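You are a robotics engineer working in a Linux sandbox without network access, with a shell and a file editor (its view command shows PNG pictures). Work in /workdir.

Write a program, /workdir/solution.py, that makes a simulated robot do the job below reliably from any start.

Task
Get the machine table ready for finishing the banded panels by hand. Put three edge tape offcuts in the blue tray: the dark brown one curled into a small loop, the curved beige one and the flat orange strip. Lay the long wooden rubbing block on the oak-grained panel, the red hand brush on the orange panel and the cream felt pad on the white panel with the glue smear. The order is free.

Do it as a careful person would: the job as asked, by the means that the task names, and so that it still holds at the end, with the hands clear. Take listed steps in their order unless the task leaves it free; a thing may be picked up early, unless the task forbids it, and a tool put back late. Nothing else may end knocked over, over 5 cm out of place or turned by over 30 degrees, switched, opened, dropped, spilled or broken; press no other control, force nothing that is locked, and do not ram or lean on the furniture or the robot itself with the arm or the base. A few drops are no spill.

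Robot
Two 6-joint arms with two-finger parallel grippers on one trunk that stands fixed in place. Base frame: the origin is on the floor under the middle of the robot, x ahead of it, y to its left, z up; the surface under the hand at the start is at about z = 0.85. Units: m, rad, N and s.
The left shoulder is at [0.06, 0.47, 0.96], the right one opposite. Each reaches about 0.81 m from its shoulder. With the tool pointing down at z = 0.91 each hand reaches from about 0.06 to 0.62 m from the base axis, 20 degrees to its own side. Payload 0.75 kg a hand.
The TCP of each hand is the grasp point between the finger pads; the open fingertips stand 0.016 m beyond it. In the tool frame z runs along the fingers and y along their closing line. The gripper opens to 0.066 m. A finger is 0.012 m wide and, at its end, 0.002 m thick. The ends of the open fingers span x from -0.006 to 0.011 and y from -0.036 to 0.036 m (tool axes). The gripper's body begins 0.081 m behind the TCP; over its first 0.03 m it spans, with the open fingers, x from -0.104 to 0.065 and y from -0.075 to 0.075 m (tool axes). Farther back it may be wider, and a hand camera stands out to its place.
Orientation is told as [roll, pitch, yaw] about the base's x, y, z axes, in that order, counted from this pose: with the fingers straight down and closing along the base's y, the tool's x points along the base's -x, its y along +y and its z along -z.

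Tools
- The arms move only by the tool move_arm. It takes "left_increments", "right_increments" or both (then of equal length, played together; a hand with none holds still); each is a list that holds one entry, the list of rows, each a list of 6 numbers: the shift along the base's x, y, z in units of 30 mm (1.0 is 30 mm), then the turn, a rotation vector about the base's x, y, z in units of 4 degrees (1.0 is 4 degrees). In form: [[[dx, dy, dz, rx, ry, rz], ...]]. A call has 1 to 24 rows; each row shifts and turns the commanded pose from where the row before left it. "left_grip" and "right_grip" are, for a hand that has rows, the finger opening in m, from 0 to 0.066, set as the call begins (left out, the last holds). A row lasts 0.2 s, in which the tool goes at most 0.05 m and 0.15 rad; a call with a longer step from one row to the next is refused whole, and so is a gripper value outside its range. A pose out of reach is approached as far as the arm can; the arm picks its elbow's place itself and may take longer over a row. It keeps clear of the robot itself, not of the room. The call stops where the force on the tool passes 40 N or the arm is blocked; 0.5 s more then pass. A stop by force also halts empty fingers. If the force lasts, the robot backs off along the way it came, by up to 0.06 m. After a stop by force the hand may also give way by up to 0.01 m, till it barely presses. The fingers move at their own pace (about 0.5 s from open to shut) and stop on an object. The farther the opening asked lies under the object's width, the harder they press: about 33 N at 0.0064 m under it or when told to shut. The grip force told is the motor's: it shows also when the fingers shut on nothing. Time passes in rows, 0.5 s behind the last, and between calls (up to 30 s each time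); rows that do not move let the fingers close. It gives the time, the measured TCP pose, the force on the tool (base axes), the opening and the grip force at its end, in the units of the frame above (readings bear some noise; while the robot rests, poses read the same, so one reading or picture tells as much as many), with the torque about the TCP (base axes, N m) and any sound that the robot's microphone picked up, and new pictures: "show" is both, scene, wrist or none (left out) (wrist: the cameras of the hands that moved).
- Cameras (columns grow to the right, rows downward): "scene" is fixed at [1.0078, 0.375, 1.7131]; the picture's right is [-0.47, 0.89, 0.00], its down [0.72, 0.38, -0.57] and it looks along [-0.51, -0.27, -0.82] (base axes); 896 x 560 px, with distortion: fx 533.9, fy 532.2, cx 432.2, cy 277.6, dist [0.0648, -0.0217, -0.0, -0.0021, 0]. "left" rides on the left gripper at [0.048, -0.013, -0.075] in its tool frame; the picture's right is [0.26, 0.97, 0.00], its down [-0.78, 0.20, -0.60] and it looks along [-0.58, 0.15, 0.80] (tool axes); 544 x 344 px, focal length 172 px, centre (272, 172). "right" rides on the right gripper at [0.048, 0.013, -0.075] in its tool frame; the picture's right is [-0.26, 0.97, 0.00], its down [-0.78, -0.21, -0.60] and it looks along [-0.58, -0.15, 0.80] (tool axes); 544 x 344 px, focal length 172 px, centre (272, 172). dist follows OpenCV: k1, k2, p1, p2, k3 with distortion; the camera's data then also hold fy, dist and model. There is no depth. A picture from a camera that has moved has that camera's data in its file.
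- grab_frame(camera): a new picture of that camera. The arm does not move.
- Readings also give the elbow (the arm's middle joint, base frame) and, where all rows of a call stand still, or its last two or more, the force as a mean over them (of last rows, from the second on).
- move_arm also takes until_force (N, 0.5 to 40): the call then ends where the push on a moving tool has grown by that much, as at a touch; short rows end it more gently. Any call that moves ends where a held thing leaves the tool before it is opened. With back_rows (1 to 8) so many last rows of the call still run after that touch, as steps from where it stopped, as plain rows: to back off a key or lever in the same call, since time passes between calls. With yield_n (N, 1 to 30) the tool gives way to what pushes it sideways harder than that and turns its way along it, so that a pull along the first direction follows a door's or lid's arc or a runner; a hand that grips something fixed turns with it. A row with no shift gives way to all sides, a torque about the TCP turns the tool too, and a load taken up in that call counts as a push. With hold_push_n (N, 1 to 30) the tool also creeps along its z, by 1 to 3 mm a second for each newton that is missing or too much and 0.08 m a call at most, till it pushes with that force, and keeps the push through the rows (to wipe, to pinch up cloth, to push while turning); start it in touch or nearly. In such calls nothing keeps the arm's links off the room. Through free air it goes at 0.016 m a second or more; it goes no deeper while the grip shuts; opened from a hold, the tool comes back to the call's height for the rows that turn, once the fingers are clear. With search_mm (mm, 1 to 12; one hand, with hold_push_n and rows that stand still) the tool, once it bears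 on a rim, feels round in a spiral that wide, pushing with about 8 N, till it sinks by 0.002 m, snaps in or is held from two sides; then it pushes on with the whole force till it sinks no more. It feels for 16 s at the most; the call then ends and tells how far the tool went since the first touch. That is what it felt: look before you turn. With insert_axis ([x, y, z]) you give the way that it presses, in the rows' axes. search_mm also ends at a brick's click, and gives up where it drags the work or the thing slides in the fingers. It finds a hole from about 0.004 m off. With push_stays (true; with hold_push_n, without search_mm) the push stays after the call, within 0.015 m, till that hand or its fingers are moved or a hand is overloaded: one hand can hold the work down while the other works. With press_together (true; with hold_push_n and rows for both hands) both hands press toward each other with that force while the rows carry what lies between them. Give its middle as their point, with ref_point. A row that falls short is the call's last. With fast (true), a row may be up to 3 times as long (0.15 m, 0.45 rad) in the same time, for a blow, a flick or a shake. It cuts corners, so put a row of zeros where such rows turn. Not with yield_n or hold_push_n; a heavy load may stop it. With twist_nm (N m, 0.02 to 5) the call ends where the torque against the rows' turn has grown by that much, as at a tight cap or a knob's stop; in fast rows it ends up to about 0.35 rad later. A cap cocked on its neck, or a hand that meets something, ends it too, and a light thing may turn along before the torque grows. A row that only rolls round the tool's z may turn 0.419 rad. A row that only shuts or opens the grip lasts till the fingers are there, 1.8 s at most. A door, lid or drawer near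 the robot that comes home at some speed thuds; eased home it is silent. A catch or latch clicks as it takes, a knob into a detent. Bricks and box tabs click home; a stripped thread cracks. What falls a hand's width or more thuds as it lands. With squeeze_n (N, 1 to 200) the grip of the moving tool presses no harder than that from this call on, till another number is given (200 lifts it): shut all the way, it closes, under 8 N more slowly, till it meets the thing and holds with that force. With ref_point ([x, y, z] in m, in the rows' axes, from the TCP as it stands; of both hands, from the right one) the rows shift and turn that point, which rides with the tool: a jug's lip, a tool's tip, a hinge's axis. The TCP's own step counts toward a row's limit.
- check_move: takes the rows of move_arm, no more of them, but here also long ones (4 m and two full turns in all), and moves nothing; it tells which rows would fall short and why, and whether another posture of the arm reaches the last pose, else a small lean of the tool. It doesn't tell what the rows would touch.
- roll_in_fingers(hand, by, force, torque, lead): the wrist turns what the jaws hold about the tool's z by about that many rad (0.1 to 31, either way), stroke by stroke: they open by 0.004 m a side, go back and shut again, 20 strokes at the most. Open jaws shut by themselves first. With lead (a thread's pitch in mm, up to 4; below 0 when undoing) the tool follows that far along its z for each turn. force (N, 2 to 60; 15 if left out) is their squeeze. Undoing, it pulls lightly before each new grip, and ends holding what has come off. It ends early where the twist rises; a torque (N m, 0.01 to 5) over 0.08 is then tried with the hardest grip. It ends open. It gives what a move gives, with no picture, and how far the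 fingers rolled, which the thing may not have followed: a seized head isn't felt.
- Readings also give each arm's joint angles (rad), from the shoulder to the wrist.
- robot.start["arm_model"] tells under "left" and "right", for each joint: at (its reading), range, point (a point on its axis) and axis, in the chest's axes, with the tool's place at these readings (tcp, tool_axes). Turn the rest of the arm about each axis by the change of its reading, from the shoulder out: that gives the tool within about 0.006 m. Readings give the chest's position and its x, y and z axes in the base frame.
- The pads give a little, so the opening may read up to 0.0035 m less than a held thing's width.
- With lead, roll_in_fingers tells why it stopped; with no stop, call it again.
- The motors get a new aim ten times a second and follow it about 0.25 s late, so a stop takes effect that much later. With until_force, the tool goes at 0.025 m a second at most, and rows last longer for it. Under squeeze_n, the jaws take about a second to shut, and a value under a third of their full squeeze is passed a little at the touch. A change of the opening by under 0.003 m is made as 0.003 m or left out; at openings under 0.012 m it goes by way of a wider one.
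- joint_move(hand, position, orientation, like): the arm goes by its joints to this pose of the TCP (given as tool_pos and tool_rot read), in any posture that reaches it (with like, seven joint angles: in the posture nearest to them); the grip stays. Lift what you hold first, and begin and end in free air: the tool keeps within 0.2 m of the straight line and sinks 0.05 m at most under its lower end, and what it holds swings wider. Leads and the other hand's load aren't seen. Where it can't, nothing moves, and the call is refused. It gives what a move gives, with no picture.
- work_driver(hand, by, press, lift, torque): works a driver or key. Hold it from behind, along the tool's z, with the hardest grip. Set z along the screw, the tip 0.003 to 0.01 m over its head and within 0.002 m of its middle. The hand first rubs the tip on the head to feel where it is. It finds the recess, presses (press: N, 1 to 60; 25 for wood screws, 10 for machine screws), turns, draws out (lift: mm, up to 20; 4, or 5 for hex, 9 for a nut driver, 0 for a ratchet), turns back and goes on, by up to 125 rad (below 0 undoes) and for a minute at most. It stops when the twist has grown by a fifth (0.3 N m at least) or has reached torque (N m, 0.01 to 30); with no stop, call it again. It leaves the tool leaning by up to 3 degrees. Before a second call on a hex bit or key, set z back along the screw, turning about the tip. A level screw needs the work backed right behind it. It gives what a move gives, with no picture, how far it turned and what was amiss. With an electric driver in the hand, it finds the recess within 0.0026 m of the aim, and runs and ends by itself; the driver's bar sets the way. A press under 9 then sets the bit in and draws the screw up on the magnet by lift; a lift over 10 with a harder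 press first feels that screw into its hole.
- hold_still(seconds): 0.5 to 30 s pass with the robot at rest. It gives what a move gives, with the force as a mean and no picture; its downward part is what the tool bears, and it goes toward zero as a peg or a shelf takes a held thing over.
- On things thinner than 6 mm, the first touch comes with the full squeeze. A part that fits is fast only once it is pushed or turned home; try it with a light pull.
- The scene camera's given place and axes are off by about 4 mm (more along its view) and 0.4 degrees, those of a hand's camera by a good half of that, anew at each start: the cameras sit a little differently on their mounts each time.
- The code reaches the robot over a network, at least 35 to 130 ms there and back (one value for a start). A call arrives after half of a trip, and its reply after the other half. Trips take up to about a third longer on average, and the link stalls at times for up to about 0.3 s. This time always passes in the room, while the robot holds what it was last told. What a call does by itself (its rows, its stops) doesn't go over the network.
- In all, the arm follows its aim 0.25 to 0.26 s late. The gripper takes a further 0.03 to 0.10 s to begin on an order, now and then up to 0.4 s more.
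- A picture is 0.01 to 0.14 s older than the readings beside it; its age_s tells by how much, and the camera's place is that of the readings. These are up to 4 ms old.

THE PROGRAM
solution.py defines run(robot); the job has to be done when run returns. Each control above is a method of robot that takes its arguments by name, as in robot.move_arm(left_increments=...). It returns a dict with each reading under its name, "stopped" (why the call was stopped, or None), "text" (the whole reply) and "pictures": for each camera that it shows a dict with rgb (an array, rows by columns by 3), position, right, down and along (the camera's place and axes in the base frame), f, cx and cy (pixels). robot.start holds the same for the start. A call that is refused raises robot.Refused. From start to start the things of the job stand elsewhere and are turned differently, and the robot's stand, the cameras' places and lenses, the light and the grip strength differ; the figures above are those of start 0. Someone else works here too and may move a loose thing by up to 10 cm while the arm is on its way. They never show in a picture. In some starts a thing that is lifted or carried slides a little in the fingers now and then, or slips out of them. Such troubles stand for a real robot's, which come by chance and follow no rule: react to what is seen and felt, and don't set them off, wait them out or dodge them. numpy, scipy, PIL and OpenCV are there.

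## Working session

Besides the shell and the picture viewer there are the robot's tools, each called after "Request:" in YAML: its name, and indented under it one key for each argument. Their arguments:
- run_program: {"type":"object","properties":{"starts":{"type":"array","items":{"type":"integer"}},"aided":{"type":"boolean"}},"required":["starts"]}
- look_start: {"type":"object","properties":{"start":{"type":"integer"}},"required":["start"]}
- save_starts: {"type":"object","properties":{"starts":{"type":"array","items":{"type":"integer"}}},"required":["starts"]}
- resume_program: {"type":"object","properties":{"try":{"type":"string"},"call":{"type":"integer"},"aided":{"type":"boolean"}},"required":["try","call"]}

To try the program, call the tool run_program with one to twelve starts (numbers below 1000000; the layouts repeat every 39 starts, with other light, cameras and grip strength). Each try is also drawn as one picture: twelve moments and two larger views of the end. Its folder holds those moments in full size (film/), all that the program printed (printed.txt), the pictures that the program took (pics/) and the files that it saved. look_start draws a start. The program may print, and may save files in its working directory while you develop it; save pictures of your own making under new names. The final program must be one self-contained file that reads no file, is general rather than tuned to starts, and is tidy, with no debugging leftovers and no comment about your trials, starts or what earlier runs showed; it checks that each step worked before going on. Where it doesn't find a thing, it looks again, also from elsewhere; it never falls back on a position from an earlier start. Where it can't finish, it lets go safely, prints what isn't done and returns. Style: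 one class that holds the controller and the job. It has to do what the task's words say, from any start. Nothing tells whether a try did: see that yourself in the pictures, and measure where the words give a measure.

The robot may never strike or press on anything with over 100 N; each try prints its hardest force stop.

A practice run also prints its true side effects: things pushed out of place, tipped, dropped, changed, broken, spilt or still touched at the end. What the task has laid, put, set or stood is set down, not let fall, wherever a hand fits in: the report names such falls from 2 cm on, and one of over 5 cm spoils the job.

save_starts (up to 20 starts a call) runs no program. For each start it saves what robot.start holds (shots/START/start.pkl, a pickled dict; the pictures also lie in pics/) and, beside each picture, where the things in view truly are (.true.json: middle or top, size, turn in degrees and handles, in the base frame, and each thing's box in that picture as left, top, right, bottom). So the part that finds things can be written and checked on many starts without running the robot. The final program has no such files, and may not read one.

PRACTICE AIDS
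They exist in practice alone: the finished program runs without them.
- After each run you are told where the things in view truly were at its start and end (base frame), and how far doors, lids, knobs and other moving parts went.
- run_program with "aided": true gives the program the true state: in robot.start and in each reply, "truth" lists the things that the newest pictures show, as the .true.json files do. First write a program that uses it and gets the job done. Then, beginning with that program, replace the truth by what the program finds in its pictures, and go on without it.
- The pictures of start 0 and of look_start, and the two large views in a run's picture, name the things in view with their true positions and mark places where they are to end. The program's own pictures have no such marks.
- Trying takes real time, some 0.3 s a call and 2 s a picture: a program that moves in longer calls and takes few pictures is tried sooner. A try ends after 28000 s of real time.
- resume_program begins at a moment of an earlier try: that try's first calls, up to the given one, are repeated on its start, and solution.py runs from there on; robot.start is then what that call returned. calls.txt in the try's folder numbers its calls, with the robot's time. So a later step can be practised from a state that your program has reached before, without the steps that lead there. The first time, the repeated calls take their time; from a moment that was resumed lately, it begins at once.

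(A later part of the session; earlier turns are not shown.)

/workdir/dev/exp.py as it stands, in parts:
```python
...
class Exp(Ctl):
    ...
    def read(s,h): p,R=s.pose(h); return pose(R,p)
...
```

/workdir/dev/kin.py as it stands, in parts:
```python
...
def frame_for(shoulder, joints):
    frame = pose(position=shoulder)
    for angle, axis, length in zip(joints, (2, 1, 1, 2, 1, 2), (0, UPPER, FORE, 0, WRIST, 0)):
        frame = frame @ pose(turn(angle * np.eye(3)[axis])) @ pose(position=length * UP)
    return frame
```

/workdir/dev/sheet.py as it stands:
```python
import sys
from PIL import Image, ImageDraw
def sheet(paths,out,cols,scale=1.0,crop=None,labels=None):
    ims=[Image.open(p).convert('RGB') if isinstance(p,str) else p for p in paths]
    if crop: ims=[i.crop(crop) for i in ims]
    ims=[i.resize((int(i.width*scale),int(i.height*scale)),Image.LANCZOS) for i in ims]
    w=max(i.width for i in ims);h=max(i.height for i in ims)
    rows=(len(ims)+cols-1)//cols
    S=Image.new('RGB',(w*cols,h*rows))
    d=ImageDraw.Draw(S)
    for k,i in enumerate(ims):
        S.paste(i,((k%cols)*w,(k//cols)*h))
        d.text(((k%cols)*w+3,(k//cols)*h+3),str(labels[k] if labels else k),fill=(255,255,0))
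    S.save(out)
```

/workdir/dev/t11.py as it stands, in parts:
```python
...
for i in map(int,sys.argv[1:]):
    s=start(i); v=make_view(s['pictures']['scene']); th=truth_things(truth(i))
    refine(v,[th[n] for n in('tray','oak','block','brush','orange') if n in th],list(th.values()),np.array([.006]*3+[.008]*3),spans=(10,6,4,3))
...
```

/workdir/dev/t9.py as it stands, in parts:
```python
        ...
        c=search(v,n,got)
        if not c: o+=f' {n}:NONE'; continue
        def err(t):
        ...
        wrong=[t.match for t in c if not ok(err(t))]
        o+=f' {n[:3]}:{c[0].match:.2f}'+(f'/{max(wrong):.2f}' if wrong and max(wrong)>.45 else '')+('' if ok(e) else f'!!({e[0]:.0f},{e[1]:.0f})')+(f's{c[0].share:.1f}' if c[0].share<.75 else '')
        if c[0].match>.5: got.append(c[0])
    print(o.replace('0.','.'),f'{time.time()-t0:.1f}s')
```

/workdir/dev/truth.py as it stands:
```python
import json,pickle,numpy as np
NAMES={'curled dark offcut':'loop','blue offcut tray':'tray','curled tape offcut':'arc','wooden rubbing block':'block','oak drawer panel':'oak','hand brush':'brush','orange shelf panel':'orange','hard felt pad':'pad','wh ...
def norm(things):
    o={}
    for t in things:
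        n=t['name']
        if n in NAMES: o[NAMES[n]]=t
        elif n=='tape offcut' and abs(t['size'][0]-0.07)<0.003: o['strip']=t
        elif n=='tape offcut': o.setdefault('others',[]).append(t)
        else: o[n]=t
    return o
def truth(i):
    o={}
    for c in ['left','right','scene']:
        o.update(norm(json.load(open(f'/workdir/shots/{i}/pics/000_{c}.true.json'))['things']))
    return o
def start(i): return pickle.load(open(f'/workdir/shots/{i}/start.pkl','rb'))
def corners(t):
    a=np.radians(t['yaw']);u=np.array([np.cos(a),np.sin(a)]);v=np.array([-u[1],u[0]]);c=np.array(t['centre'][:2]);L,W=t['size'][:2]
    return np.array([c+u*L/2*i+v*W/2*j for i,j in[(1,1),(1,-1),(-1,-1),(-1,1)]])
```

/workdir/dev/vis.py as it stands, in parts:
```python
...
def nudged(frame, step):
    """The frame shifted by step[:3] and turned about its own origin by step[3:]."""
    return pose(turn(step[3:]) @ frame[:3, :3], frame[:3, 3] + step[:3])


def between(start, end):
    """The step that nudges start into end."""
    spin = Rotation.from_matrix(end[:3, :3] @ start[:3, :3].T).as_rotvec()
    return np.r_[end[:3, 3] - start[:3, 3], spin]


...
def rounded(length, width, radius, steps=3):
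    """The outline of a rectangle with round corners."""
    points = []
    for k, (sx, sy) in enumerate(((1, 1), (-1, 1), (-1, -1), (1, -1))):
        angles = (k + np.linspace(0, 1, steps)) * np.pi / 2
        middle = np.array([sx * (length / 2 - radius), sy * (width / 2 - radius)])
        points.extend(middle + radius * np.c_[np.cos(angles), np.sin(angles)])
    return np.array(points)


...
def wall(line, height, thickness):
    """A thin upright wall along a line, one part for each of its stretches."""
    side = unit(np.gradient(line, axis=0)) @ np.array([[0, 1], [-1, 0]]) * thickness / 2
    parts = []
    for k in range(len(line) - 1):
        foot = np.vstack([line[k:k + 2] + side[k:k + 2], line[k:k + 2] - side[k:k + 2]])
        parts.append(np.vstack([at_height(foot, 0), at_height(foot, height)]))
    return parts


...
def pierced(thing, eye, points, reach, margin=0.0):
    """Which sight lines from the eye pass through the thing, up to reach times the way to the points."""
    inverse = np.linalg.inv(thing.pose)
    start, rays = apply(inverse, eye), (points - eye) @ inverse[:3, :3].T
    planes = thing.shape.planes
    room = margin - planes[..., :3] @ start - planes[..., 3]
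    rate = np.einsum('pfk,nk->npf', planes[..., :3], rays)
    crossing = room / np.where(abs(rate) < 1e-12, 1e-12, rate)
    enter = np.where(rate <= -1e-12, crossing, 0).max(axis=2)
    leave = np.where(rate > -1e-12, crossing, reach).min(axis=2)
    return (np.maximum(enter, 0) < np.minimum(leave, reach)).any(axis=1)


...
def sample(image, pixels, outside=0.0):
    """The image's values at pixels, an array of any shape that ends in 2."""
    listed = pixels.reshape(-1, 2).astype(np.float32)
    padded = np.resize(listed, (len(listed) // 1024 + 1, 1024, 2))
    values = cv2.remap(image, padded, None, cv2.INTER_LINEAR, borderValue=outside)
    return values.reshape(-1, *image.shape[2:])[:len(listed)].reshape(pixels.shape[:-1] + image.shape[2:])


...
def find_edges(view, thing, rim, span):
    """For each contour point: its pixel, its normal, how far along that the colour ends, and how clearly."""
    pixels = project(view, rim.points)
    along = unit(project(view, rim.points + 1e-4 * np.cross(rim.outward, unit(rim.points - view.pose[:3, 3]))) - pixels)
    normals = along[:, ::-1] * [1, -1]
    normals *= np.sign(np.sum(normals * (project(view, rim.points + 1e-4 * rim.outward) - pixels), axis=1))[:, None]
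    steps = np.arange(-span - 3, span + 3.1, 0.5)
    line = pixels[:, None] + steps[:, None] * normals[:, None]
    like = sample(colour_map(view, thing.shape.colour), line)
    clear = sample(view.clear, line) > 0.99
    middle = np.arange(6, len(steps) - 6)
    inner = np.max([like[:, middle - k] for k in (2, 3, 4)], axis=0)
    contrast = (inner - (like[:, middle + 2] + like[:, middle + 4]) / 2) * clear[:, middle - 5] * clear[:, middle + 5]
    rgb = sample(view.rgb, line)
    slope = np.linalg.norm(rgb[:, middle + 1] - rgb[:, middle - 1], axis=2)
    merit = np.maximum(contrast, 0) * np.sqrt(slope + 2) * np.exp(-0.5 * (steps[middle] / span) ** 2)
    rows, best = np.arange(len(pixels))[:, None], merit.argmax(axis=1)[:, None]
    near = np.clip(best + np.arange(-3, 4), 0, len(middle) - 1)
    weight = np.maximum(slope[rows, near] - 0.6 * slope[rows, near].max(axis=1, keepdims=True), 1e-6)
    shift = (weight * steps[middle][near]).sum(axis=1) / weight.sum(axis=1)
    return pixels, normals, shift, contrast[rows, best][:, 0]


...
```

```bash
mkdir -p /workdir/src && cd /workdir/src && cat > p1.py <<'EOF'
"""Put three edge tape offcuts in the tray and lay block, brush and pad on their panels.

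Things are found by fitting their known shapes to the colour edges in the pictures. The same fit
tells where a hand's camera, and so the hand, truly is among them, which the joints do not.
"""
from types import SimpleNamespace

import cv2
import numpy as np
from scipy.spatial import ConvexHull
from scipy.spatial.transform import Rotation

TABLE = 0.85
UP = np.array([0.0, 0.0, 1.0])
DEG = np.pi / 180
GOALS = {'brush': 'orange panel', 'block': 'oak panel', 'pad': 'white panel',
         'strip': 'tray', 'loop': 'tray', 'curve': 'tray'}
SUPPORTS = {'tray': 0.005, 'orange panel': 0.018, 'oak panel': 0.018, 'white panel': 0.018}  # floor heights


# ---------------------------------------------------------------- poses (4 x 4)

def pose(rotation=np.eye(3), position=(0, 0, 0)):
    out = np.eye(4)
    out[:3, :3], out[:3, 3] = rotation, position
    return out


def turn(vector):
    return Rotation.from_rotvec(vector).as_matrix()


def flat(x, y, yaw, z=0.0):
    """A level pose, or one for each entry where arrays are given."""
    x, y, yaw, z = np.broadcast_arrays(x, y, yaw, z)
    out = np.tile(np.eye(4), x.shape + (1, 1))
    out[..., 0, 0] = out[..., 1, 1] = np.cos(yaw)
    out[..., 1, 0], out[..., 0, 1] = np.sin(yaw), -np.sin(yaw)
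    out[..., :3, 3] = np.stack([x, y, z], axis=-1)
    return out


def raised(frames, height):
    return flat(0, 0, 0, height) @ frames


def apply(frames, points):
    return points @ np.swapaxes(frames[..., :3, :3], -1, -2) + frames[..., None, :3, 3]


def nudged(frame, step):
    """The frame shifted by step[:3] and turned about its own origin by step[3:]."""
    return pose(turn(step[3:]) @ frame[:3, :3], frame[:3, 3] + step[:3])


def between(start, end):
    """The step that nudges start into end."""
    spin = Rotation.from_matrix(end[:3, :3] @ start[:3, :3].T).as_rotvec()
    return np.r_[end[:3, 3] - start[:3, 3], spin]


def yaw_of(frames):
    return np.arctan2(frames[..., 1, 0], frames[..., 0, 0])


def unit(vectors):
    return vectors / (np.linalg.norm(vectors, axis=-1, keepdims=True) + 1e-12)


def ramp(values, low, high):
    return np.clip((values - low) / (high - low), 0, 1)


def combinations(*ranges):
    return np.stack(np.meshgrid(*ranges, indexing='ij'), axis=-1).reshape(-1, len(ranges))


# ---------------------------------------------------------------- shapes, made of convex parts

def rounded(length, width, radius, steps):
    """The outline of a rectangle with round corners."""
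    points = []
    for k, signs in enumerate(((1, 1), (-1, 1), (-1, -1), (1, -1))):
        angles = (k + np.linspace(0, 1, steps)) * np.pi / 2
        middle = np.array([length / 2 - radius, width / 2 - radius]) * signs
        points.extend(middle + radius * np.c_[np.cos(angles), np.sin(angles)])
    return np.array(points)


def at_height(outline, z):
    return np.concatenate([outline, np.zeros_like(outline[..., :1]) + z], axis=-1)


def prism(outline, bottom, top):
    return np.vstack([at_height(outline, bottom), at_height(outline, top)])


def slab(length, width, bottom, top, bevel=0.0):
    return np.vstack([prism(rounded(length - 2 * bevel, width - 2 * bevel, 0, 1), bottom, top),
                      prism(rounded(length, width, bevel, 2), bottom + bevel, top - bevel)])


def wall(line, height, thickness):
    """A thin upright wall along a line, one part for each of its stretches."""
    side = unit(np.gradient(line, axis=0)) @ np.array([[0, 1], [-1, 0]]) * thickness / 2
    return [prism(np.vstack([(line + side)[k:k + 2], (line - side)[k:k + 2]]), 0, height)
            for k in range(len(line) - 1)]


def bar(*sections):
    """A bar along x through bevelled sections (x, width, bottom, top, bevel)."""
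    return np.array([(x, y, z + (bottom + top) / 2) for x, width, bottom, top, bevel in sections
                     for y, z in rounded(width, top - bottom, bevel, 2)])


def shape(colour, parts, plain=(), period=np.pi, **grip):
    """A shape whose parts show the colour, while its plain parts only take up room.

    grip: holds (rows of x, y, yaw, cost), the fingertips' height there, the width between the
    fingers, the openings to come with and the squeeze.
    """
    solids = list(parts) + list(plain)
    faces = [np.unique(ConvexHull(part).equations.round(6), axis=0) for part in solids]
    planes = np.array([np.resize(face, (max(map(len, faces)), 4)) for face in faces])
    points = np.unique(np.vstack(solids).round(5), axis=0)
    return SimpleNamespace(colour=colour, parts=list(parts), solids=solids, planes=planes, period=period,
                           points=points, size=np.ptp(points, axis=0), **grip)


def holds_along(places, middle=0.0, cost=15.0):
    return np.array([(x, 0, 0, cost * abs(x - middle)) for x in places])


def curled_tape(colour, line, height, period, holds):
    """Tape standing on its edge, held by its wall at the line's points named in holds, each at a cost."""
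    heading = np.gradient(line, axis=0)
    rows = [(*line[k], np.arctan2(heading[k, 1], heading[k, 0]), cost) for k, cost in holds.items()]
    return shape(colour, wall(line, height, 0.001), period=period, holds=np.array(rows), tips=0.005,
                 width=0.001, openings=(0.022, 0.013), squeeze=200)


def make_shapes():
    """For each thing, the ways in which it can lie; the usual one comes first."""
    rim = rounded(0.167, 0.117, 0.009, 3)
    lap, bow = np.linspace(0, 2 * np.pi, 21), np.linspace(-0.833, 0.833, 11)
    red = [bar((-0.0195, 0.0334, 0.045, 0.0595, 0.003), (0.107, 0.0334, 0.045, 0.0595, 0.003),
               (0.1405, 0.026, 0.046, 0.059, 0.003)),
           bar((-0.138, 0.0174, 0.0574, 0.075, 0.004), (0, 0.0214, 0.047, 0.068, 0.005))]
    bristles = [bar((-0.012, 0.032, 0, 0.045, 0.001), (0.135, 0.032, 0, 0.045, 0.001))]
    brush = [shape('red', red, bristles, 2 * np.pi, holds=holds_along(np.arange(-0.005, 0.07, 0.015), 0.025),
                   tips=0.037, width=0.033, openings=(0.06, 0.048), squeeze=200)]
    for side in (-1, 1):
        fallen = pose(turn([side * np.pi / 2, 0, 0]), (0, side * 0.06, 0.0167))
        brush.append(shape('red', [apply(fallen, part) for part in red], [apply(fallen, bristles[0])], 2 * np.pi,
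                           holds=holds_along([-0.037, -0.05]), tips=0.005, width=0.021,
                           openings=(0.05, 0.036), squeeze=200))
    return {
        'tray': [shape('blue', wall(np.vstack([rim, rim[:1]]), 0.045, 0.002) + [prism(rim, 0, 0.004)])],
        'orange panel': [shape('warm', [slab(0.3, 0.17, 0, 0.018)])],
        'oak panel': [shape('wood', [slab(0.26, 0.14, 0, 0.018)])],
        'white panel': [shape('white', [slab(0.28, 0.16, 0.0175, 0.018)], [slab(0.279, 0.159, 0, 0.0175)])],
        'brush': brush,
        'block': [shape('wood', [slab(0.17, 0.0315, 0, 0.032, 0.001)], holds=holds_along(np.arange(-3, 4) * 0.015),
                        tips=0.008, width=0.0315, openings=(0.058, 0.044), squeeze=200)],
        'pad': [shape('cream', [slab(0.0845, 0.0545, 0, 0.025, 0.003)], holds=holds_along([-0.015, 0, 0.015]),
                      tips=0.006, width=0.0545, openings=(0.066,), squeeze=18),
                shape('cream', [slab(0.0845, 0.025, 0, 0.0545, 0.003)], holds=holds_along([-0.015, 0, 0.015]),
                      tips=0.025, width=0.025, openings=(0.05, 0.038), squeeze=18)],
        'strip': [shape('orange', [slab(0.07, 0.022, 0, 0.001)], holds=holds_along([-0.027, 0.027], cost=0),
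                        tips=-0.006, width=0.022, openings=(0.042,), squeeze=200)],
        'loop': [curled_tape('dark', np.c_[0.0445 * np.cos(lap), 0.0247 * np.sin(lap)], 0.018, np.pi,
                             {k + half: cost for half in (0, 10) for k, cost in ((3, .5), (4, .2), (5, 0), (6, .2), (7, .5))})],
        'curve': [curled_tape('beige', np.c_[0.075 * np.sin(bow), 0.075 * np.cos(bow) - 0.0628], 0.022, 2 * np.pi,
                              {2: 0.6, 3: 0.3, 4: 0.1, 5: 0, 6: 0.1, 7: 0.3, 8: 0.6})],
    }


def finger_shape(side):
    """One finger, in the tool's axes with the gripper shut."""
    tip = at_height(rounded(0.0098, 0.0018, 0, 1) + (0.0033, 0.0009), 0.016)
    root = at_height(np.array([(0.02, 0.024), (-0.016, 0.024), (-0.02, 0.0045), (0.02, 0)]), -0.04)
    waist = 0.65 * tip + 0.35 * root
    knuckle = np.array([(x, y, z) for y in (0, 0.03) for x, z in (
        (-0.019, -0.04), (0.023, -0.038), (0.032, -0.048), (0.032, -0.072), (-0.021, -0.058), (-0.012, -0.072))])
    parts = [(part + (0, 0.0003, 0)) * (1, side, 1) for part in (np.vstack([tip, waist]), np.vstack([waist, root]), knuckle)]
    return shape('black', parts[:1], parts[1:])


SHAPES = make_shapes()
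FINGERS = {side: finger_shape(side) for side in (-1, 1)}


def body(name, form, frame, shift=0.0, spin=0.0):
    """A shape at a pose, which a fit may shift and spin on the level by about so much."""
    return SimpleNamespace(name=name, shape=form, pose=frame, play=np.diag([shift, shift, 0, 0, 0, spin]),
                           match=0.0, share=0.0)


def pierced(thing, eye, points, reach, solids=slice(None), margin=0.0):
    """Which sight lines from the eye pass through the thing, up to reach times the way to the points."""
    inverse = np.linalg.inv(thing.pose)
    start, rays = inverse[:3] @ np.r_[eye, 1], (points - eye) @ inverse[:3, :3].T
    planes = thing.shape.planes[solids]
    room = margin - planes[..., :3] @ start - planes[..., 3]
    rate = (rays @ planes[..., :3].reshape(-1, 3).T).reshape(len(rays), *room.shape)
    crossing = room / np.where(abs(rate) < 1e-12, 1e-12, rate)
    enter = np.where(rate <= -1e-12, crossing, 0).max(axis=2)
    leave = np.where(rate > -1e-12, crossing, reach).min(axis=2)
    return (np.maximum(enter, 0) < np.minimum(leave, reach)).any(axis=1)


def inset(support, points):
    """How far the points lie inside the support's outline."""
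    local = apply(np.linalg.inv(support.pose), points)
    return (support.shape.size[:2] / 2 - abs(local[..., :2])).min(axis=-1)


def floor_height(things, points):
    """The height of the table, panel or tray floor under each point."""
    heights = np.full(points.shape[:-1], TABLE)
    for thing in things:
        if thing.name in SUPPORTS:
            heights[inset(thing, points) > 0] = TABLE + SUPPORTS[thing.name]
    return heights


EOF
cat > p2.py <<'EOF'
# ---------------------------------------------------------------- pictures

def project(view, points):
    return to_pixels(view, (points - view.pose[:3, 3]) @ view.pose[:3, :3])


def to_pixels(view, local):
    depth = local[..., 2:]
    return np.where(depth > 0.01, local[..., :2] / np.maximum(depth, 0.01) * view.focal + view.centre, -1e4)


def sample(image, pixels, outside=0.0):
    """The image's values at pixels, an array of any shape that ends in 2."""
    listed = pixels.reshape(-1, 2)
    padded = np.zeros((len(listed) // 1024 + 1, 1024, 2), np.float32)
    padded.reshape(-1, 2)[:len(listed)] = listed
    values = cv2.remap(image, padded, None, cv2.INTER_LINEAR, borderValue=outside)
    return values.reshape(-1, *image.shape[2:])[:len(listed)].reshape(pixels.shape[:-1] + image.shape[2:])


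def silhouettes(view, things):
    """A mask of the pixels that the things cover."""
    mask = np.zeros(view.clear.shape, np.uint8)
    for thing in things:
        for solid in thing.shape.solids:
            local = apply(np.linalg.inv(view.pose) @ thing.pose, solid)
            if local[:, 2].max() > 0.011:
                local[:, 2] = np.maximum(local[:, 2], 0.011)
                cv2.fillConvexPoly(mask, cv2.convexHull(to_pixels(view, local).round().astype(np.int32)), 1)
    return mask


def camera_pose(picture):
    axes = np.array([picture[key] for key in ('right', 'down', 'along')]).T
    return pose(Rotation.from_matrix(axes).as_matrix(), picture['position'])


def make_view(picture, frame, things=(), table=None):
    """A pinhole view from that pose, with one map for each colour, judged against the table's colour."""
    rgb = np.asarray(picture['rgb'], np.float32)
    focal = np.array([picture['f'], picture.get('fy', picture['f'])])
    centre = np.array([picture['cx'], picture['cy']]) - 0.5
    clear = np.ones(rgb.shape[:2], np.float32)
    if picture.get('dist') is not None:
        lens = np.array([[focal[0], 0, centre[0]], [0, focal[1], centre[1]], [0, 0, 1]])
        rgb, clear = (cv2.undistort(image, lens, np.asarray(picture['dist'], float)) for image in (rgb, clear))
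    view = SimpleNamespace(rgb=rgb, focal=focal, centre=centre, pose=frame,
                           clear=cv2.erode(clear, np.ones((3, 3)), borderValue=0))
    logs = np.log(cv2.GaussianBlur(rgb, (0, 0), 0.7) + 6)
    tint = np.dstack([logs[..., 0] - logs[..., 1], logs[..., 1] - logs[..., 2], logs.mean(axis=2)])
    view.table = table_tint(view, tint, things, table)
    view.tint = tint - view.table
    view.colours = colour_maps(view.tint)
    return view


def table_tint(view, tint, things, earlier):
    """The table's red, yellow and light: it is the bluest of the wide, pale surfaces."""
    pixels = project(view, at_height(combinations(np.arange(0.24, 0.9, 0.005), np.arange(-0.4, 0.6, 0.005)), TABLE))
    tints = sample(tint, pixels)[sample(silhouettes(view, things), pixels) == 0]
    tints = tints[(abs(tints[:, :2]).max(axis=1) < 0.2) & (tints[:, 2] > 4.3)]
    if len(tints) < 50:
        return np.float32([0.03, -0.04, 5.1]) if earlier is None else earlier
    return np.median(tints[abs(tints[:, 1] - np.percentile(tints[:, 1], 25)) < 0.025], axis=0)


def colour_maps(tint):
    red, yellow, light = tint[..., 0], tint[..., 1], tint[..., 2]
    hue, strength = np.arctan2(yellow, red) / DEG, np.hypot(red, yellow)

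    def hued(low, high, weakest):
        return ramp(hue, low - 5, low + 5) * ramp(hue, high + 5, high - 5) * ramp(strength / weakest, 0.6, 1.4)

    blue = ramp(-red - 0.5 * yellow, 0.07, 0.17)
    pale = ramp(strength, 0.24, 0.17) * ramp(light, -1.1, -0.8) * ramp(yellow - abs(red), -0.01, 0.02)
    return {
        'red': hued(-15, 18, 0.3),
        'orange': hued(24, 53, 0.22) * ramp(light, -1.4, -1.0),
        'warm': hued(24, 76, 0.2),
        'wood': hued(53, 76, 0.16),
        'beige': hued(48, 78, 0.1),
        'blue': blue,
        'dark': ramp(light, -0.45, -0.8) * ramp(strength, 0.5, 0.4) * (1 - blue),
        'black': ramp(light, -0.45, -0.75) * ramp(strength, 0.2, 0.12),
        'cream': pale * ramp(yellow, 0.035, 0.075),
        'white': pale * ramp(yellow, 0.015, 0.04) * ramp(light, -0.4, -0.1),
    }


def edge_contrast(inner, outer, inner_tint, outer_tint):
    """How clearly a colour ends, or, for less, how clearly its shade changes."""
    change = np.linalg.norm((inner_tint - outer_tint) * np.float32([1, 1, 0.4]), axis=-1)
    return np.maximum(inner - outer, 0.55 * inner * ramp(change, 0.03, 0.09))


# ---------------------------------------------------------------- fitting shapes to pictures

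def contour(view, thing, blockers=(), spacing=0.005):
    """Points on the thing's outline that the camera sees, with their outward normals."""
    eye = view.pose[:3, 3]
    forward = unit(unit(thing.pose[:3, 3] - eye) - 3 * UP)
    across = unit(np.cross(forward, [1.0, 0.0, 0.0]))
    axes = np.array([across, np.cross(forward, across), forward]).T
    starts, ends, middles = [], [], []
    for part in thing.shape.parts:
        corners = apply(thing.pose, part) - eye
        local = corners @ axes
        order = cv2.convexHull(np.float32(local[:, :2] / np.maximum(local[:, 2:], 0.005)), returnPoints=False)[:, 0]
        starts.append(corners[order])
        ends.append(corners[np.roll(order, -1)])
        middles.append(np.tile(corners.mean(axis=0), (len(order), 1)))
    starts, ends, middles = np.vstack(starts), np.vstack(ends), np.vstack(middles)
    normals = unit(np.cross(starts, ends))
    depth = -np.sum(normals * middles, axis=1)
    counts = np.round(np.linalg.norm(ends - starts, axis=1) / spacing + 0.2).astype(int)
    edge = np.repeat(np.arange(len(counts)), counts)
    share = (np.arange(len(edge)) - (np.cumsum(counts) - counts)[edge] + 0.5) / counts[edge]
    points, outward = eye + starts[edge] + share[:, None] * (ends - starts)[edge], (normals * np.sign(depth)[:, None])[edge]
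    outer = ~pierced(thing, eye, points + 0.0012 * outward, 10.0, slice(len(thing.shape.parts)))
    shown = outer.copy()
    if blockers:
        shown &= sample(view.clear, project(view, points)) > 0.99
        for blocker in blockers:
            if blocker.name != thing.name and shown.any():
                shown[shown] = ~pierced(blocker, eye, points[shown], 0.97, margin=0.001)
    return SimpleNamespace(points=points[shown], outward=outward[shown], depth=abs(depth)[edge][shown],
                           share=shown.sum() / max(outer.sum(), 1))


def flanks(rim, gap):
    """Points about gap inside and outside the contour."""
    return (rim.points - np.minimum(gap, rim.depth)[:, None] * rim.outward,
            rim.points + np.reshape(gap, (-1, 1)) * rim.outward)


def find_edges(view, thing, rim, span):
    """For each contour point: its pixel, its normal, how far along that the colour ends, and how clearly."""
    pixels = project(view, rim.points)
    along = unit(project(view, rim.points + 1e-4 * np.cross(rim.outward, unit(rim.points - view.pose[:3, 3]))) - pixels)
    normals = along[:, ::-1] * [1, -1]
    normals *= np.sign(np.sum(normals * (project(view, rim.points + 1e-4 * rim.outward) - pixels), axis=1))[:, None]
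    steps = np.arange(-span - 3, span + 3.1, 0.5)
    line = pixels[:, None] + steps[:, None] * normals[:, None]
    like, tint, rgb, clear = (sample(image, line) for image in
                              (view.colours[thing.shape.colour], view.tint, view.rgb, view.clear))
    at = np.arange(6, len(steps) - 6)
    contrast = edge_contrast(np.max([like[:, at - k] for k in (2, 3, 4)], axis=0),
                             (like[:, at + 2] + like[:, at + 4]) / 2, tint[:, at - 3], tint[:, at + 3])
    contrast *= np.minimum(clear[:, at - 5], clear[:, at + 5]) > 0.99
    slope = np.linalg.norm(rgb[:, at + 1] - rgb[:, at - 1], axis=2)
    merit = contrast * np.sqrt(np.minimum(slope, 40) + 2) * np.exp(-0.5 * (steps[at] / span) ** 2)
    rows, best = np.arange(len(pixels))[:, None], merit.argmax(axis=1)[:, None]
    near = np.clip(best + np.arange(-3, 4), 0, len(at) - 1)
    weight = np.maximum(slope[rows, near] - 0.6 * slope[rows, near].max(axis=1, keepdims=True), 1e-6)
    return pixels, normals, (weight * steps[at][near]).sum(axis=1) / weight.sum(axis=1), contrast[rows, best][:, 0]


def refine(view, things, blockers, camera_play=(0.0, 0.0), spans=(10, 6, 4, 3, 3)):
    """Move the camera and the things, each within its play, until the contours lie on the colour edges."""
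    bodies = [view] + things
    first = [item.pose for item in bodies]
    plays = [np.diag(np.repeat(camera_play, 3))] + [thing.play for thing in things]
    moves = np.zeros(6 * len(bodies))
    for span in spans:
        rows, shifts, weights = [np.zeros((0, len(moves)))], [[]], [[]]
        for k, thing in enumerate(things, 1):
            rim = contour(view, thing, things + blockers)
            thing.share, thing.match = rim.share, 0.0
            if len(rim.points) < 4:
                continue
            pixels, normals, shift, contrast = find_edges(view, thing, rim, span)
            thing.match = np.mean(ramp(contrast, 0.15, 0.7) * ramp(abs(shift), 2.5, 1.0))
            pull = np.stack([np.sum((project(view, rim.points + 1e-5 * axis) - pixels) * normals, axis=1)
                             for axis in np.eye(3)], axis=1) / 1e-5
            row = np.zeros((len(pull), len(moves)))
            row[:, :6] = -np.c_[pull, np.cross(rim.points - view.pose[:3, 3], pull)] @ plays[0]
            row[:, 6 * k:6 * k + 6] = np.c_[pull, np.cross(rim.points - thing.pose[:3, 3], pull)] @ plays[k]
            apart = 0.005 * view.focal[0] / np.linalg.norm(rim.points - view.pose[:3, 3], axis=1)
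            rows.append(row)
            shifts.append(shift)
            weights.append(ramp(contrast, 0.2, 0.7) * np.minimum(apart / 8, 1))
        rows, shifts, weights = np.vstack(rows), np.concatenate(shifts), np.concatenate(weights)
        step = np.zeros(len(moves))
        for tolerance in (span, span / 2, span / 3, span / 4):
            weighed = rows.T * weights / (1 + ((shifts - rows @ step) / tolerance) ** 2) ** 2
            step = np.linalg.solve(weighed @ rows + np.eye(len(moves)), weighed @ shifts - moves)
        moves += step
        for k, item in enumerate(bodies):
            item.pose = nudged(first[k], plays[k] @ moves[6 * k:6 * k + 6])


def aim_camera(view, things, blockers, limit):
    """Turn the camera, by no more than limit, to where the things' contours fit its picture best."""
    angles = np.arange(-limit, limit + DEG / 2, DEG)
    spins = combinations(angles, angles, [-2 * DEG, 0, 2 * DEG])
    turns = Rotation.from_rotvec(spins).as_matrix()
    score = -20 * np.linalg.norm(spins, axis=1)
    for thing in things:
        rim = contour(view, thing, things + blockers, 0.01)
        if len(rim.points) >= 4:
            distance = np.linalg.norm(rim.points - view.pose[:3, 3], axis=1)
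            like = cv2.GaussianBlur(view.colours[thing.shape.colour], (0, 0), 2.5)
            inner, outer = (sample(like, to_pixels(view, (points - view.pose[:3, 3]) @ view.pose[:3, :3] @ turns), np.nan)
                            for points in flanks(rim, 5 * distance / view.focal[0]))
            score += np.nan_to_num(inner - outer) @ (1 / distance)
    view.pose = view.pose @ pose(turns[score.argmax()])


def candidates(view, name, form, others, near):
    """The few poses, on the table or a support, at which the shape's contour fits the picture best."""
    like = cv2.GaussianBlur(view.colours[form.colour], (0, 0), 0.8) * view.clear
    layers = np.dstack([like, view.tint])
    step = np.clip(form.size[1] / 8, 0.003, 0.012)
    tile = 0.1 if name in GOALS else 0.2
    shifts = at_height(combinations(*[np.arange(-tile / 2, tile / 2, step)] * 2), 0)
    yaws = np.linspace(0, form.period, int(form.period * form.size[0] / 3.5 / step), endpoint=False)
    supports = others if name in GOALS else []
    found = []
    for middle in at_height(combinations(np.arange(0.2, 0.85, tile) + tile / 2, np.arange(-0.7, 0.7, tile) + tile / 2), 0):
        places = middle + shifts
        if near is not None:
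            places = places[np.linalg.norm(places[:, :2] - near[:2], axis=1) < 0.16]
        places[:, 2] = floor_height(supports, places)
        if not len(places) or sample(like, project(view, places[:, None] + form.parts[0][::4])).sum() < 1:
            continue
        origin = middle + TABLE * UP
        for yaw in yaws:
            rim = contour(view, body(name, form, flat(*origin[:2], yaw, TABLE)), spacing=min(form.size[0] / 12, 0.02))
            if len(rim.points) >= 4:
                inner, outer = (sample(layers, project(view, points + (places - origin)[:, None]))
                                for points in flanks(rim, step))
                score = edge_contrast(inner[..., 0], outer[..., 0], inner[..., 1:], outer[..., 1:]).mean(axis=1)
                x, y, z = places[score.argmax()]
                found.append((score.max(), flat(x, y, yaw, z)))
    found.sort(key=lambda entry: -entry[0])
    kept = []
    for _, frame in found[:60]:
        if sum(np.linalg.norm(frame[:2, 3] - other[:2, 3]) < 0.04 for other in kept) < 2:
            kept.append(frame)
    return kept[:10]


def search(view, name, others, near=None, shapes=slice(1)):
    """The best fit of the named thing in the view, anywhere or only near a point; None if there is none."""
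    fits = []
    for form in SHAPES[name][shapes]:
        for frame in candidates(view, name, form, others, near):
            thing = body(name, form, frame, 0.02, 0.3)
            refine(view, [thing], others, spans=(6, 4, 3, 3))
            fits.append(thing)
    return sorted(fits, key=merit_of, reverse=True)


def merit_of(thing):
    return thing.match * ramp(thing.share, 0.1, 0.7)


EOF
cat > build.sh <<'EOF'
#!/bin/sh
cd /workdir/src; cat p[0-9].py > ../dev/job.py
EOF
chmod +x build.sh; ./build.sh
cat > ../dev/tj.py <<'EOF'
from job import *
import truth as _t, pickle
from PIL import Image
np.set_printoptions(precision=4,suppress=True,linewidth=200)
REN=dict(orange='orange panel',oak='oak panel',white='white panel',arc='curve')
def things_from(T,shift=0.0005,spin=.005):
    out={}
    for n,t in T.items():
        n=REN.get(n,n)
        if n not in SHAPES: continue
        p=flat(*t['centre'][:2],np.radians(t['yaw']),t['foot_top_z'][0])
        if n=='curve': p=p@flat(-.0047,.017,.215,0)@flat(0,-.0122,0,0)
        out[n]=body(n,SHAPES[n][0],p,shift,spin)
    return out
def true_things(i,**k): return things_from(_t.truth(i),**k)
start=_t.start
def err(a,b):
    e=between(a.pose,b.pose); P=a.shape.period; return np.hypot(*e[:2])*1000,abs((e[5]+P/2)%P-P/2)/DEG
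def draw(view,things,blockers=(),scale=1,extra=()):
    im=cv2.resize(np.clip(view.rgb,0,255).astype(np.uint8),None,fx=scale,fy=scale,interpolation=cv2.INTER_CUBIC)
    for t in things:
        rim=contour(view,t,list(things)+list(blockers),0.004)
        for u in project(view,rim.points): cv2.circle(im,tuple(np.round((u+.5)*scale*8-4).astype(int)),5,(0,255,0),-1,cv2.LINE_AA,3)
    for P in extra:
        for u in project(view,np.atleast_2d(P)): cv2.circle(im,tuple(np.round((u+.5)*scale*8-4).astype(int)),10,(255,0,255),-1,cv2.LINE_AA,3)
    return Image.fromarray(im)
EOF
cat > ../dev/u1.py <<'EOF'
from tj import *
import time,sys
for i in map(int,sys.argv[1:]) if len(sys.argv)>1 else range(39):
    pic=start(i)['pictures']['scene']; T=true_things(i); v=make_view(pic,camera_pose(pic)); got=[]; o=f'{i:2d}'; t0=time.time()
    for n in SHAPES:
        c=search(v,n,got)
        if not c: o+=f' {n}:NONE'; continue
        ok=lambda t:n in T and err(T[n],t)[0]<35 and err(T[n],t)[1]<12
        wrong=[merit_of(t) for t in c if not ok(t)]
        o+=f' {n[:3]}:{merit_of(c[0]):.2f}'+(f'/{max(wrong):.2f}' if wrong and max(wrong)>.45 else '')+('' if ok(c[0]) else '!!')+(f's{c[0].share:.1f}' if c[0].share<.75 else '')
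        if merit_of(c[0])>.5: got.append(c[0])
        if n=='block': refine(v,got,[],(.008,.01)); v=make_view(pic,v.pose,got)
    print(o.replace('0.','.'),f'{time.time()-t0:.1f}s',flush=True)
EOF
cd ../dev; export OMP_NUM_THREADS=1 OPENBLAS_NUM_THREADS=1; (python3 u1.py $(seq 0 19) > /tmp/a.txt 2>&1 &  python3 u1.py $(seq 20 38) > /tmp/b.txt 2>&1; wait); cat /tmp/a.txt /tmp/b.txt
```

```text
Still running in the background as job /tmp/bash_jobs.1000/53c41b3faf92 (pid 2697).
```

```bash
cat /tmp/a.txt /tmp/b.txt
```

```text
 0 tra:.94/.45 ora:.92/.53 oak:.97 whi:.89 bru:.98/.57 blo:.89/.64 pad:.81/.55 str:1.00/.51 loo:.69/.57 cur:.91/.61 75.6s
 1 tra:.99/.47 ora:.92/.47 oak:.97/.54 whi:.93/.46 bru:.96/.58 blo:.99/.61 pad:.95/.51 str:1.00/.50s.7 loo:.79/.52 cur:.60/.60!! 62.9s
 2 tra:.97 ora:.88/.48 oak:.99 whi:.89/.46 bru:.98/.68 blo:1.00/.51 pad:.98/.58 str:.96/.52 loo:.93/.49 cur:.75/.75!! 55.0s
 3 tra:.85 ora:.91/.62 oak:.95/.50 whi:.87/.56 bru:.95/.59 blo:.94/.63 pad:.84/.56 str:1.00/.52 loo:.94/.47 cur:.88/.55 46.1s
 4 tra:.90 ora:.92/.48 oak:.93 whi:.99 bru:.92/.59 blo:1.00/.55 pad:.94/.53 str:.96/.50 loo:.84/.56 cur:.62/.62!! 63.6s
 5 tra:.95 ora:.79/.47 oak:.95 whi:.82/.50 bru:.90/.61 blo:.95/.53 pad:.72/.64 str:.99/.58 loo:.94/.58 cur:.85/.55 65.9s
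 6 tra:.86 ora:.90/.59 oak:.94 whi:.89/.50 bru:.97/.65 blo:1.00/.50 pad:.87/.65 str:.99/.53 loo:.86/.54 cur:.90/.59 48.5s
 7 tra:.90 ora:.88 oak:.99/.51 whi:.98/.49 bru:.98/.73 blo:1.00/.51 pad:.86/.56 str:1.00/.51 loo:.89/.47 cur:.97/.64 45.1s
 8 tra:.94 ora:.93/.52 oak:.98 whi:.99/.53 bru:.98/.64 blo:1.00/.50 pad:.75/.62 str:1.00/.63 loo:.84/.61 cur:.89/.56 44.1s
 9 tra:.83 ora:.87/.51 oak:.97 whi:.91/.51 bru:.89/.66 blo:.98/.63 pad:.87/.59 str:.99/.51 loo:.86/.58 cur:.58/.58!! 47.8s
20 tra:.85 ora:.89/.45 oak:.93 whi:.79 bru:.81/.70 blo:1.00/.66 pad:.86/.51 str:.93/.50 loo:.92/.47 cur:.69/.68 62.4s
21 tra:.98 ora:.93 oak:.98 whi:.90 bru:.94/.61 blo:1.00/.62 pad:.89/.74 str:1.00/.50 loo:.69/.55 cur:.66/.66!! 63.5s
22 tra:.82 ora:.94/.49 oak:.88 whi:.92/.50 bru:.98/.59 blo:1.00/.51 pad:.94/.62 str:1.00/.68 loo:.97/.58 cur:.92/.62 54.4s
23 tra:.90 ora:.80/.52 oak:.96/.48 whi:.99/.47 bru:.93/.52 blo:.99/.62 pad:.79 str:1.00/.52 loo:.89/.48 cur:.56/.56!! 53.3s
24 tra:.82 ora:.76 oak:.95/.55 whi:.84 bru:.97/.63 blo:1.00/.55 pad:.76/.69 str:.66/.66!! loo:.83/.59 cur:.71/.66 64.9s
25 tra:.89/.46 ora:.87/.49 oak:.96 whi:.95 bru:.68/.49 blo:.93/.48 pad:.84/.55 str:.95/.50 loo:.92/.51 cur:.69/.69!!s.7 62.2s
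26 tra:.82 ora:.70 oak:.90/.45 whi:.86 bru:.94/.67 blo:.96/.60 pad:.95/.56 str:1.00/.53 loo:.89/.60 cur:.86/.57 51.2s
27 tra:.85 ora:.79/.45 oak:.98 whi:.96/.48 bru:.95/.61 blo:.96/.52 pad:.58/.57 str:1.00/.52 loo:.60/.60!!s.7 cur:.65/.59 51.5s
28 tra:.96 ora:.88/.48 oak:.92 whi:.91/.51 bru:.93/.56 blo:.99/.62 pad:.91/.62 str:1.00/.51 loo:.86/.59 cur:.66/.66!! 59.0s
29 tra:.97/.50 ora:.94/.54 oak:.99/.54 whi:.97/.49 bru:.97/.59 blo:1.00/.51 pad:.99/.62 str:.99/.52 loo:.59/.59!! cur:.51/.51!! 50.6s
```

```bash
kill -- -$(cat /tmp/bash_jobs.1000/53c41b3faf92/pid); cd /workdir/dev; cat > u2.py <<'EOF'
from tj import *
from sheet import sheet
import sys
n=sys.argv[1]; ims=[]
for i in map(int,sys.argv[2:]):
    pic=start(i)['pictures']['scene']; T=true_things(i); v=make_view(pic,camera_pose(pic),T.values())
    big=[T[k] for k in T if k in SUPPORTS or k in('block','brush')]
    refine(v,big,list(T.values()),(.008,.01),(14,10,6,4,3))
    t=T[n]; t.play=np.diag([.002,.002,0,0,0,.03]); refine(v,[t],list(T.values()),spans=(3,3))
    u=project(v,t.pose[:3,3]).astype(int); b=(u[0]-45,u[1]-35,u[0]+45,u[1]+35)
    a=Image.fromarray(np.clip(v.rgb,0,255).astype(np.uint8)).crop(b).resize((270,210),Image.BICUBIC)
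    m=Image.fromarray((np.dstack([v.colours[t.shape.colour],v.colours['dark'],v.colours['blue']])*255).astype(np.uint8)).crop(b).resize((270,210),Image.NEAREST)
    ims+=[a,m]; print(i,round(t.match,2),round(t.share,2),end=' | ')
sheet(ims,'../view/a.png',6,1,labels=[x for x in sys.argv[2:] for _ in 'ab'])
EOF
python3 u2.py curve 1 2 4 9 20 21 23 24 25 27 28 29
```

```text
1 0.64 1.0 | 2 0.77 0.86 | 4 0.4 0.79 | 9 0.42 0.99 | 20 0.69 1.0 | 21 0.53 1.0 | 23 0.7 0.65 | 24 0.69 1.0 | 25 0.7 0.88 | 27 0.64 1.0 | 28 0.48 1.0 | 29 0.71 1.0 | 
```

View /workdir/view/a.png

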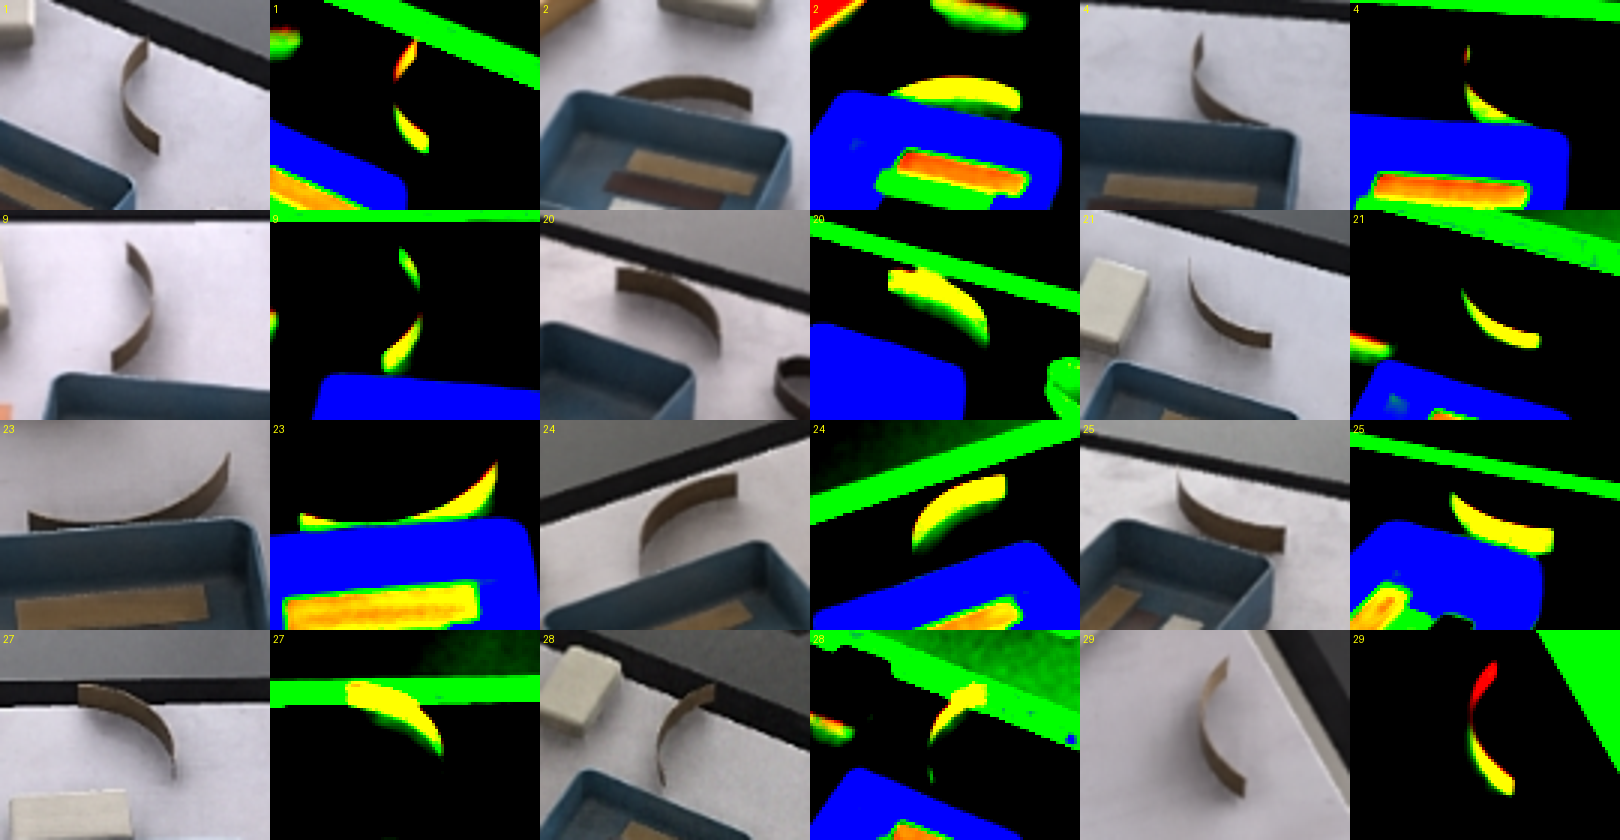

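```bash
cd /workdir/src && python3 - <<'EOF'
s=open('p2.py').read()
a=s.index('def candidates'); b=s.index('def merit_of')
s=s[:a]+'''def candidates(view, form, like):
    """The few level poses on the table at which the shape's contour fits the edges of that map best."""
    step, count, pad = np.clip(form.size[1] / 9, 0.003, 0.01), 40, 60
    xs, ys = np.arange(0.2 - pad * step, 0.85 + (pad + count) * step, step), np.arange(-0.7 - pad * step, 0.7 + (pad + count) * step, step)
    ground = sample(cv2.GaussianBlur(like, (0, 0), 0.7), project(view, at_height(combinations(xs, ys), TABLE)))
    windows = np.lib.stride_tricks.sliding_window_view(ground.reshape(len(xs), len(ys)), (count, count))
    eye, found = view.pose[:3, 3], []
    for i, j in combinations(np.arange(pad, len(xs) - pad - count, count), np.arange(pad, len(ys) - pad - count, count)):
        if windows[i - 10:i + 11:20, j - 10:j + 11:20].sum() < 10:
            continue
        middle = np.array([xs[i + count // 2], ys[j + count // 2]])
        for yaw in np.linspace(0, form.period, int(form.period * form.size[0] / 3.5 / step), endpoint=False):
            rim = contour(view, body('', form, flat(*middle, yaw, TABLE)), spacing=min(form.size[0] / 12, 0.02))
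            if len(rim.points) < 4:
                continue
            layers = []
            for points in flanks(rim, 1.2 * step):
                shadows = eye + (points - eye) * ((TABLE - eye[2]) / (points[:, 2:] - eye[2]))
                cells = np.clip(np.round((shadows[:, :2] - middle) / step), -pad, pad).astype(int)
                layers.append(windows[i + cells[:, 0], j + cells[:, 1]])
            score = np.tensordot(rim.weight / rim.weight.sum(), layers[0] * (1 - layers[1]), 1)
            di, dj = np.unravel_index(score.argmax(), score.shape)
            found.append((score.max(), flat(xs[i + di], ys[j + dj], yaw, TABLE)))
    kept = []
    for score, frame in sorted(found, key=lambda entry: -entry[0])[:80]:
        if score > 0.15 and sum(np.linalg.norm(frame[:2, 3] - other[:2, 3]) < 0.04 for other in kept) < 2:
            kept.append(frame)
    return kept[:8]


def search(view, name, others, near=None, shapes=slice(1)):
    """The best fit of the named thing in the view, anywhere or only near a point; None if there is none."""
    fits = []
    unclaimed = view.clear * (1 - cv2.dilate(silhouettes(view, others), np.ones((3, 3))))
    for form in SHAPES[name][shapes]:
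        for frame in candidates(view, form, view.colours[form.colour] * unclaimed):
            thing = body(name, form, frame, 0.02, 0.3)
            refine(view, [thing], others, spans=(6, 4, 3, 3))
            fits.append(thing)
    return sorted(fits, key=merit_of, reverse=True)


'''+s[b:]
s=s.replace('''    return SimpleNamespace(points=points[shown], outward=outward[shown], depth=abs(depth)[edge][shown],
                           share=shown.sum() / max(outer.sum(), 1))''','''    depth = abs(depth)[edge][shown]
    thickness = 2 * depth * view.focal[0] / np.linalg.norm(points[shown] - eye, axis=1)
    return SimpleNamespace(points=points[shown], outward=outward[shown], depth=depth,
                           weight=0.1 + ramp(thickness, 2, 5), share=shown.sum() / max(outer.sum(), 1))''')
s=s.replace("thing.match = np.mean(ramp(contrast, 0.15, 0.7) * ramp(abs(shift), 2.5, 1.0))","thing.match = np.average(ramp(contrast, 0.15, 0.7) * ramp(abs(shift), 2.5, 1.0), weights=rim.weight)")
s=s.replace("'beige': hued(48, 78, 0.1),","'beige': hued(42, 80, 0.08),")
s=s.replace("0.55 * inner * ramp(change, 0.03, 0.09)","0.45 * inner * ramp(change, 0.03, 0.09)")
open('p2.py','w').write(s)
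EOF
./build.sh; cd ../dev; export OMP_NUM_THREADS=1 OPENBLAS_NUM_THREADS=1; timeout 200 python3 -m cProfile -s tottime u1.py 1 2 | head -24
```

```text
 1 tra:.99 ora:.92 oak:.97 whi:.90 bru:.96/.56 blo:.99/.52 pad:.95/.55 str:1.00/.45s.7 loo:.86/.51 cur:.88/.55 6.3s
 2 tra:.97 ora:.88 oak:.99 whi:.84 bru:.99/.74 blo:1.00/.58 pad:.99/.58 str:.96 loo:.87 cur:.78/.75 6.1s
         13575957 function calls (13486271 primitive calls) in 12.768 seconds

   Ordered by: internal time

   ncalls  tottime  percall  cumtime  percall filename:lineno(function)
    14030    1.571    0.000    8.708    0.001 job.py:324(contour)
   295956    1.258    0.000    1.258    0.000 {method 'reduce' of 'numpy.ufunc' objects}
       20    1.085    0.054   10.607    0.530 job.py:437(candidates)
    17210    0.671    0.000    2.026    0.000 job.py:199(pierced)
149208/74604    0.564    0.000    0.802    0.000 numeric.py:1219(roll)
    44190    0.490    0.000    1.596    0.000 numeric.py:1556(cross)
   340077    0.468    0.000    0.743    0.000 numeric.py:1420(normalize_axis_tuple)
    13330    0.374    0.000    0.460    0.000 numeric.py:1002(tensordot)
   101288    0.303    0.000    0.545    0.000 _shape_base_impl.py:1211(tile)
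   110448    0.282    0.000    0.527    0.000 _linalg.py:2623(norm)
   132732    0.270    0.000    0.998    0.000 numeric.py:1482(moveaxis)
    75028    0.249    0.000    0.348    0.000 job.py:47(apply)
    75022    0.232    0.000    0.232    0.000 {convexHull}
    74612    0.181    0.000    0.431    0.000 _methods.py:117(_mean)
    26684    0.162    0.000    0.576    0.000 job.py:33(flat)
    18962    0.147    0.000    0.202    0.000 _index_tricks_impl.py:344(__getitem__)
      700    0.145    0.000    0.413    0.001 job.py:364(find_edges)
```

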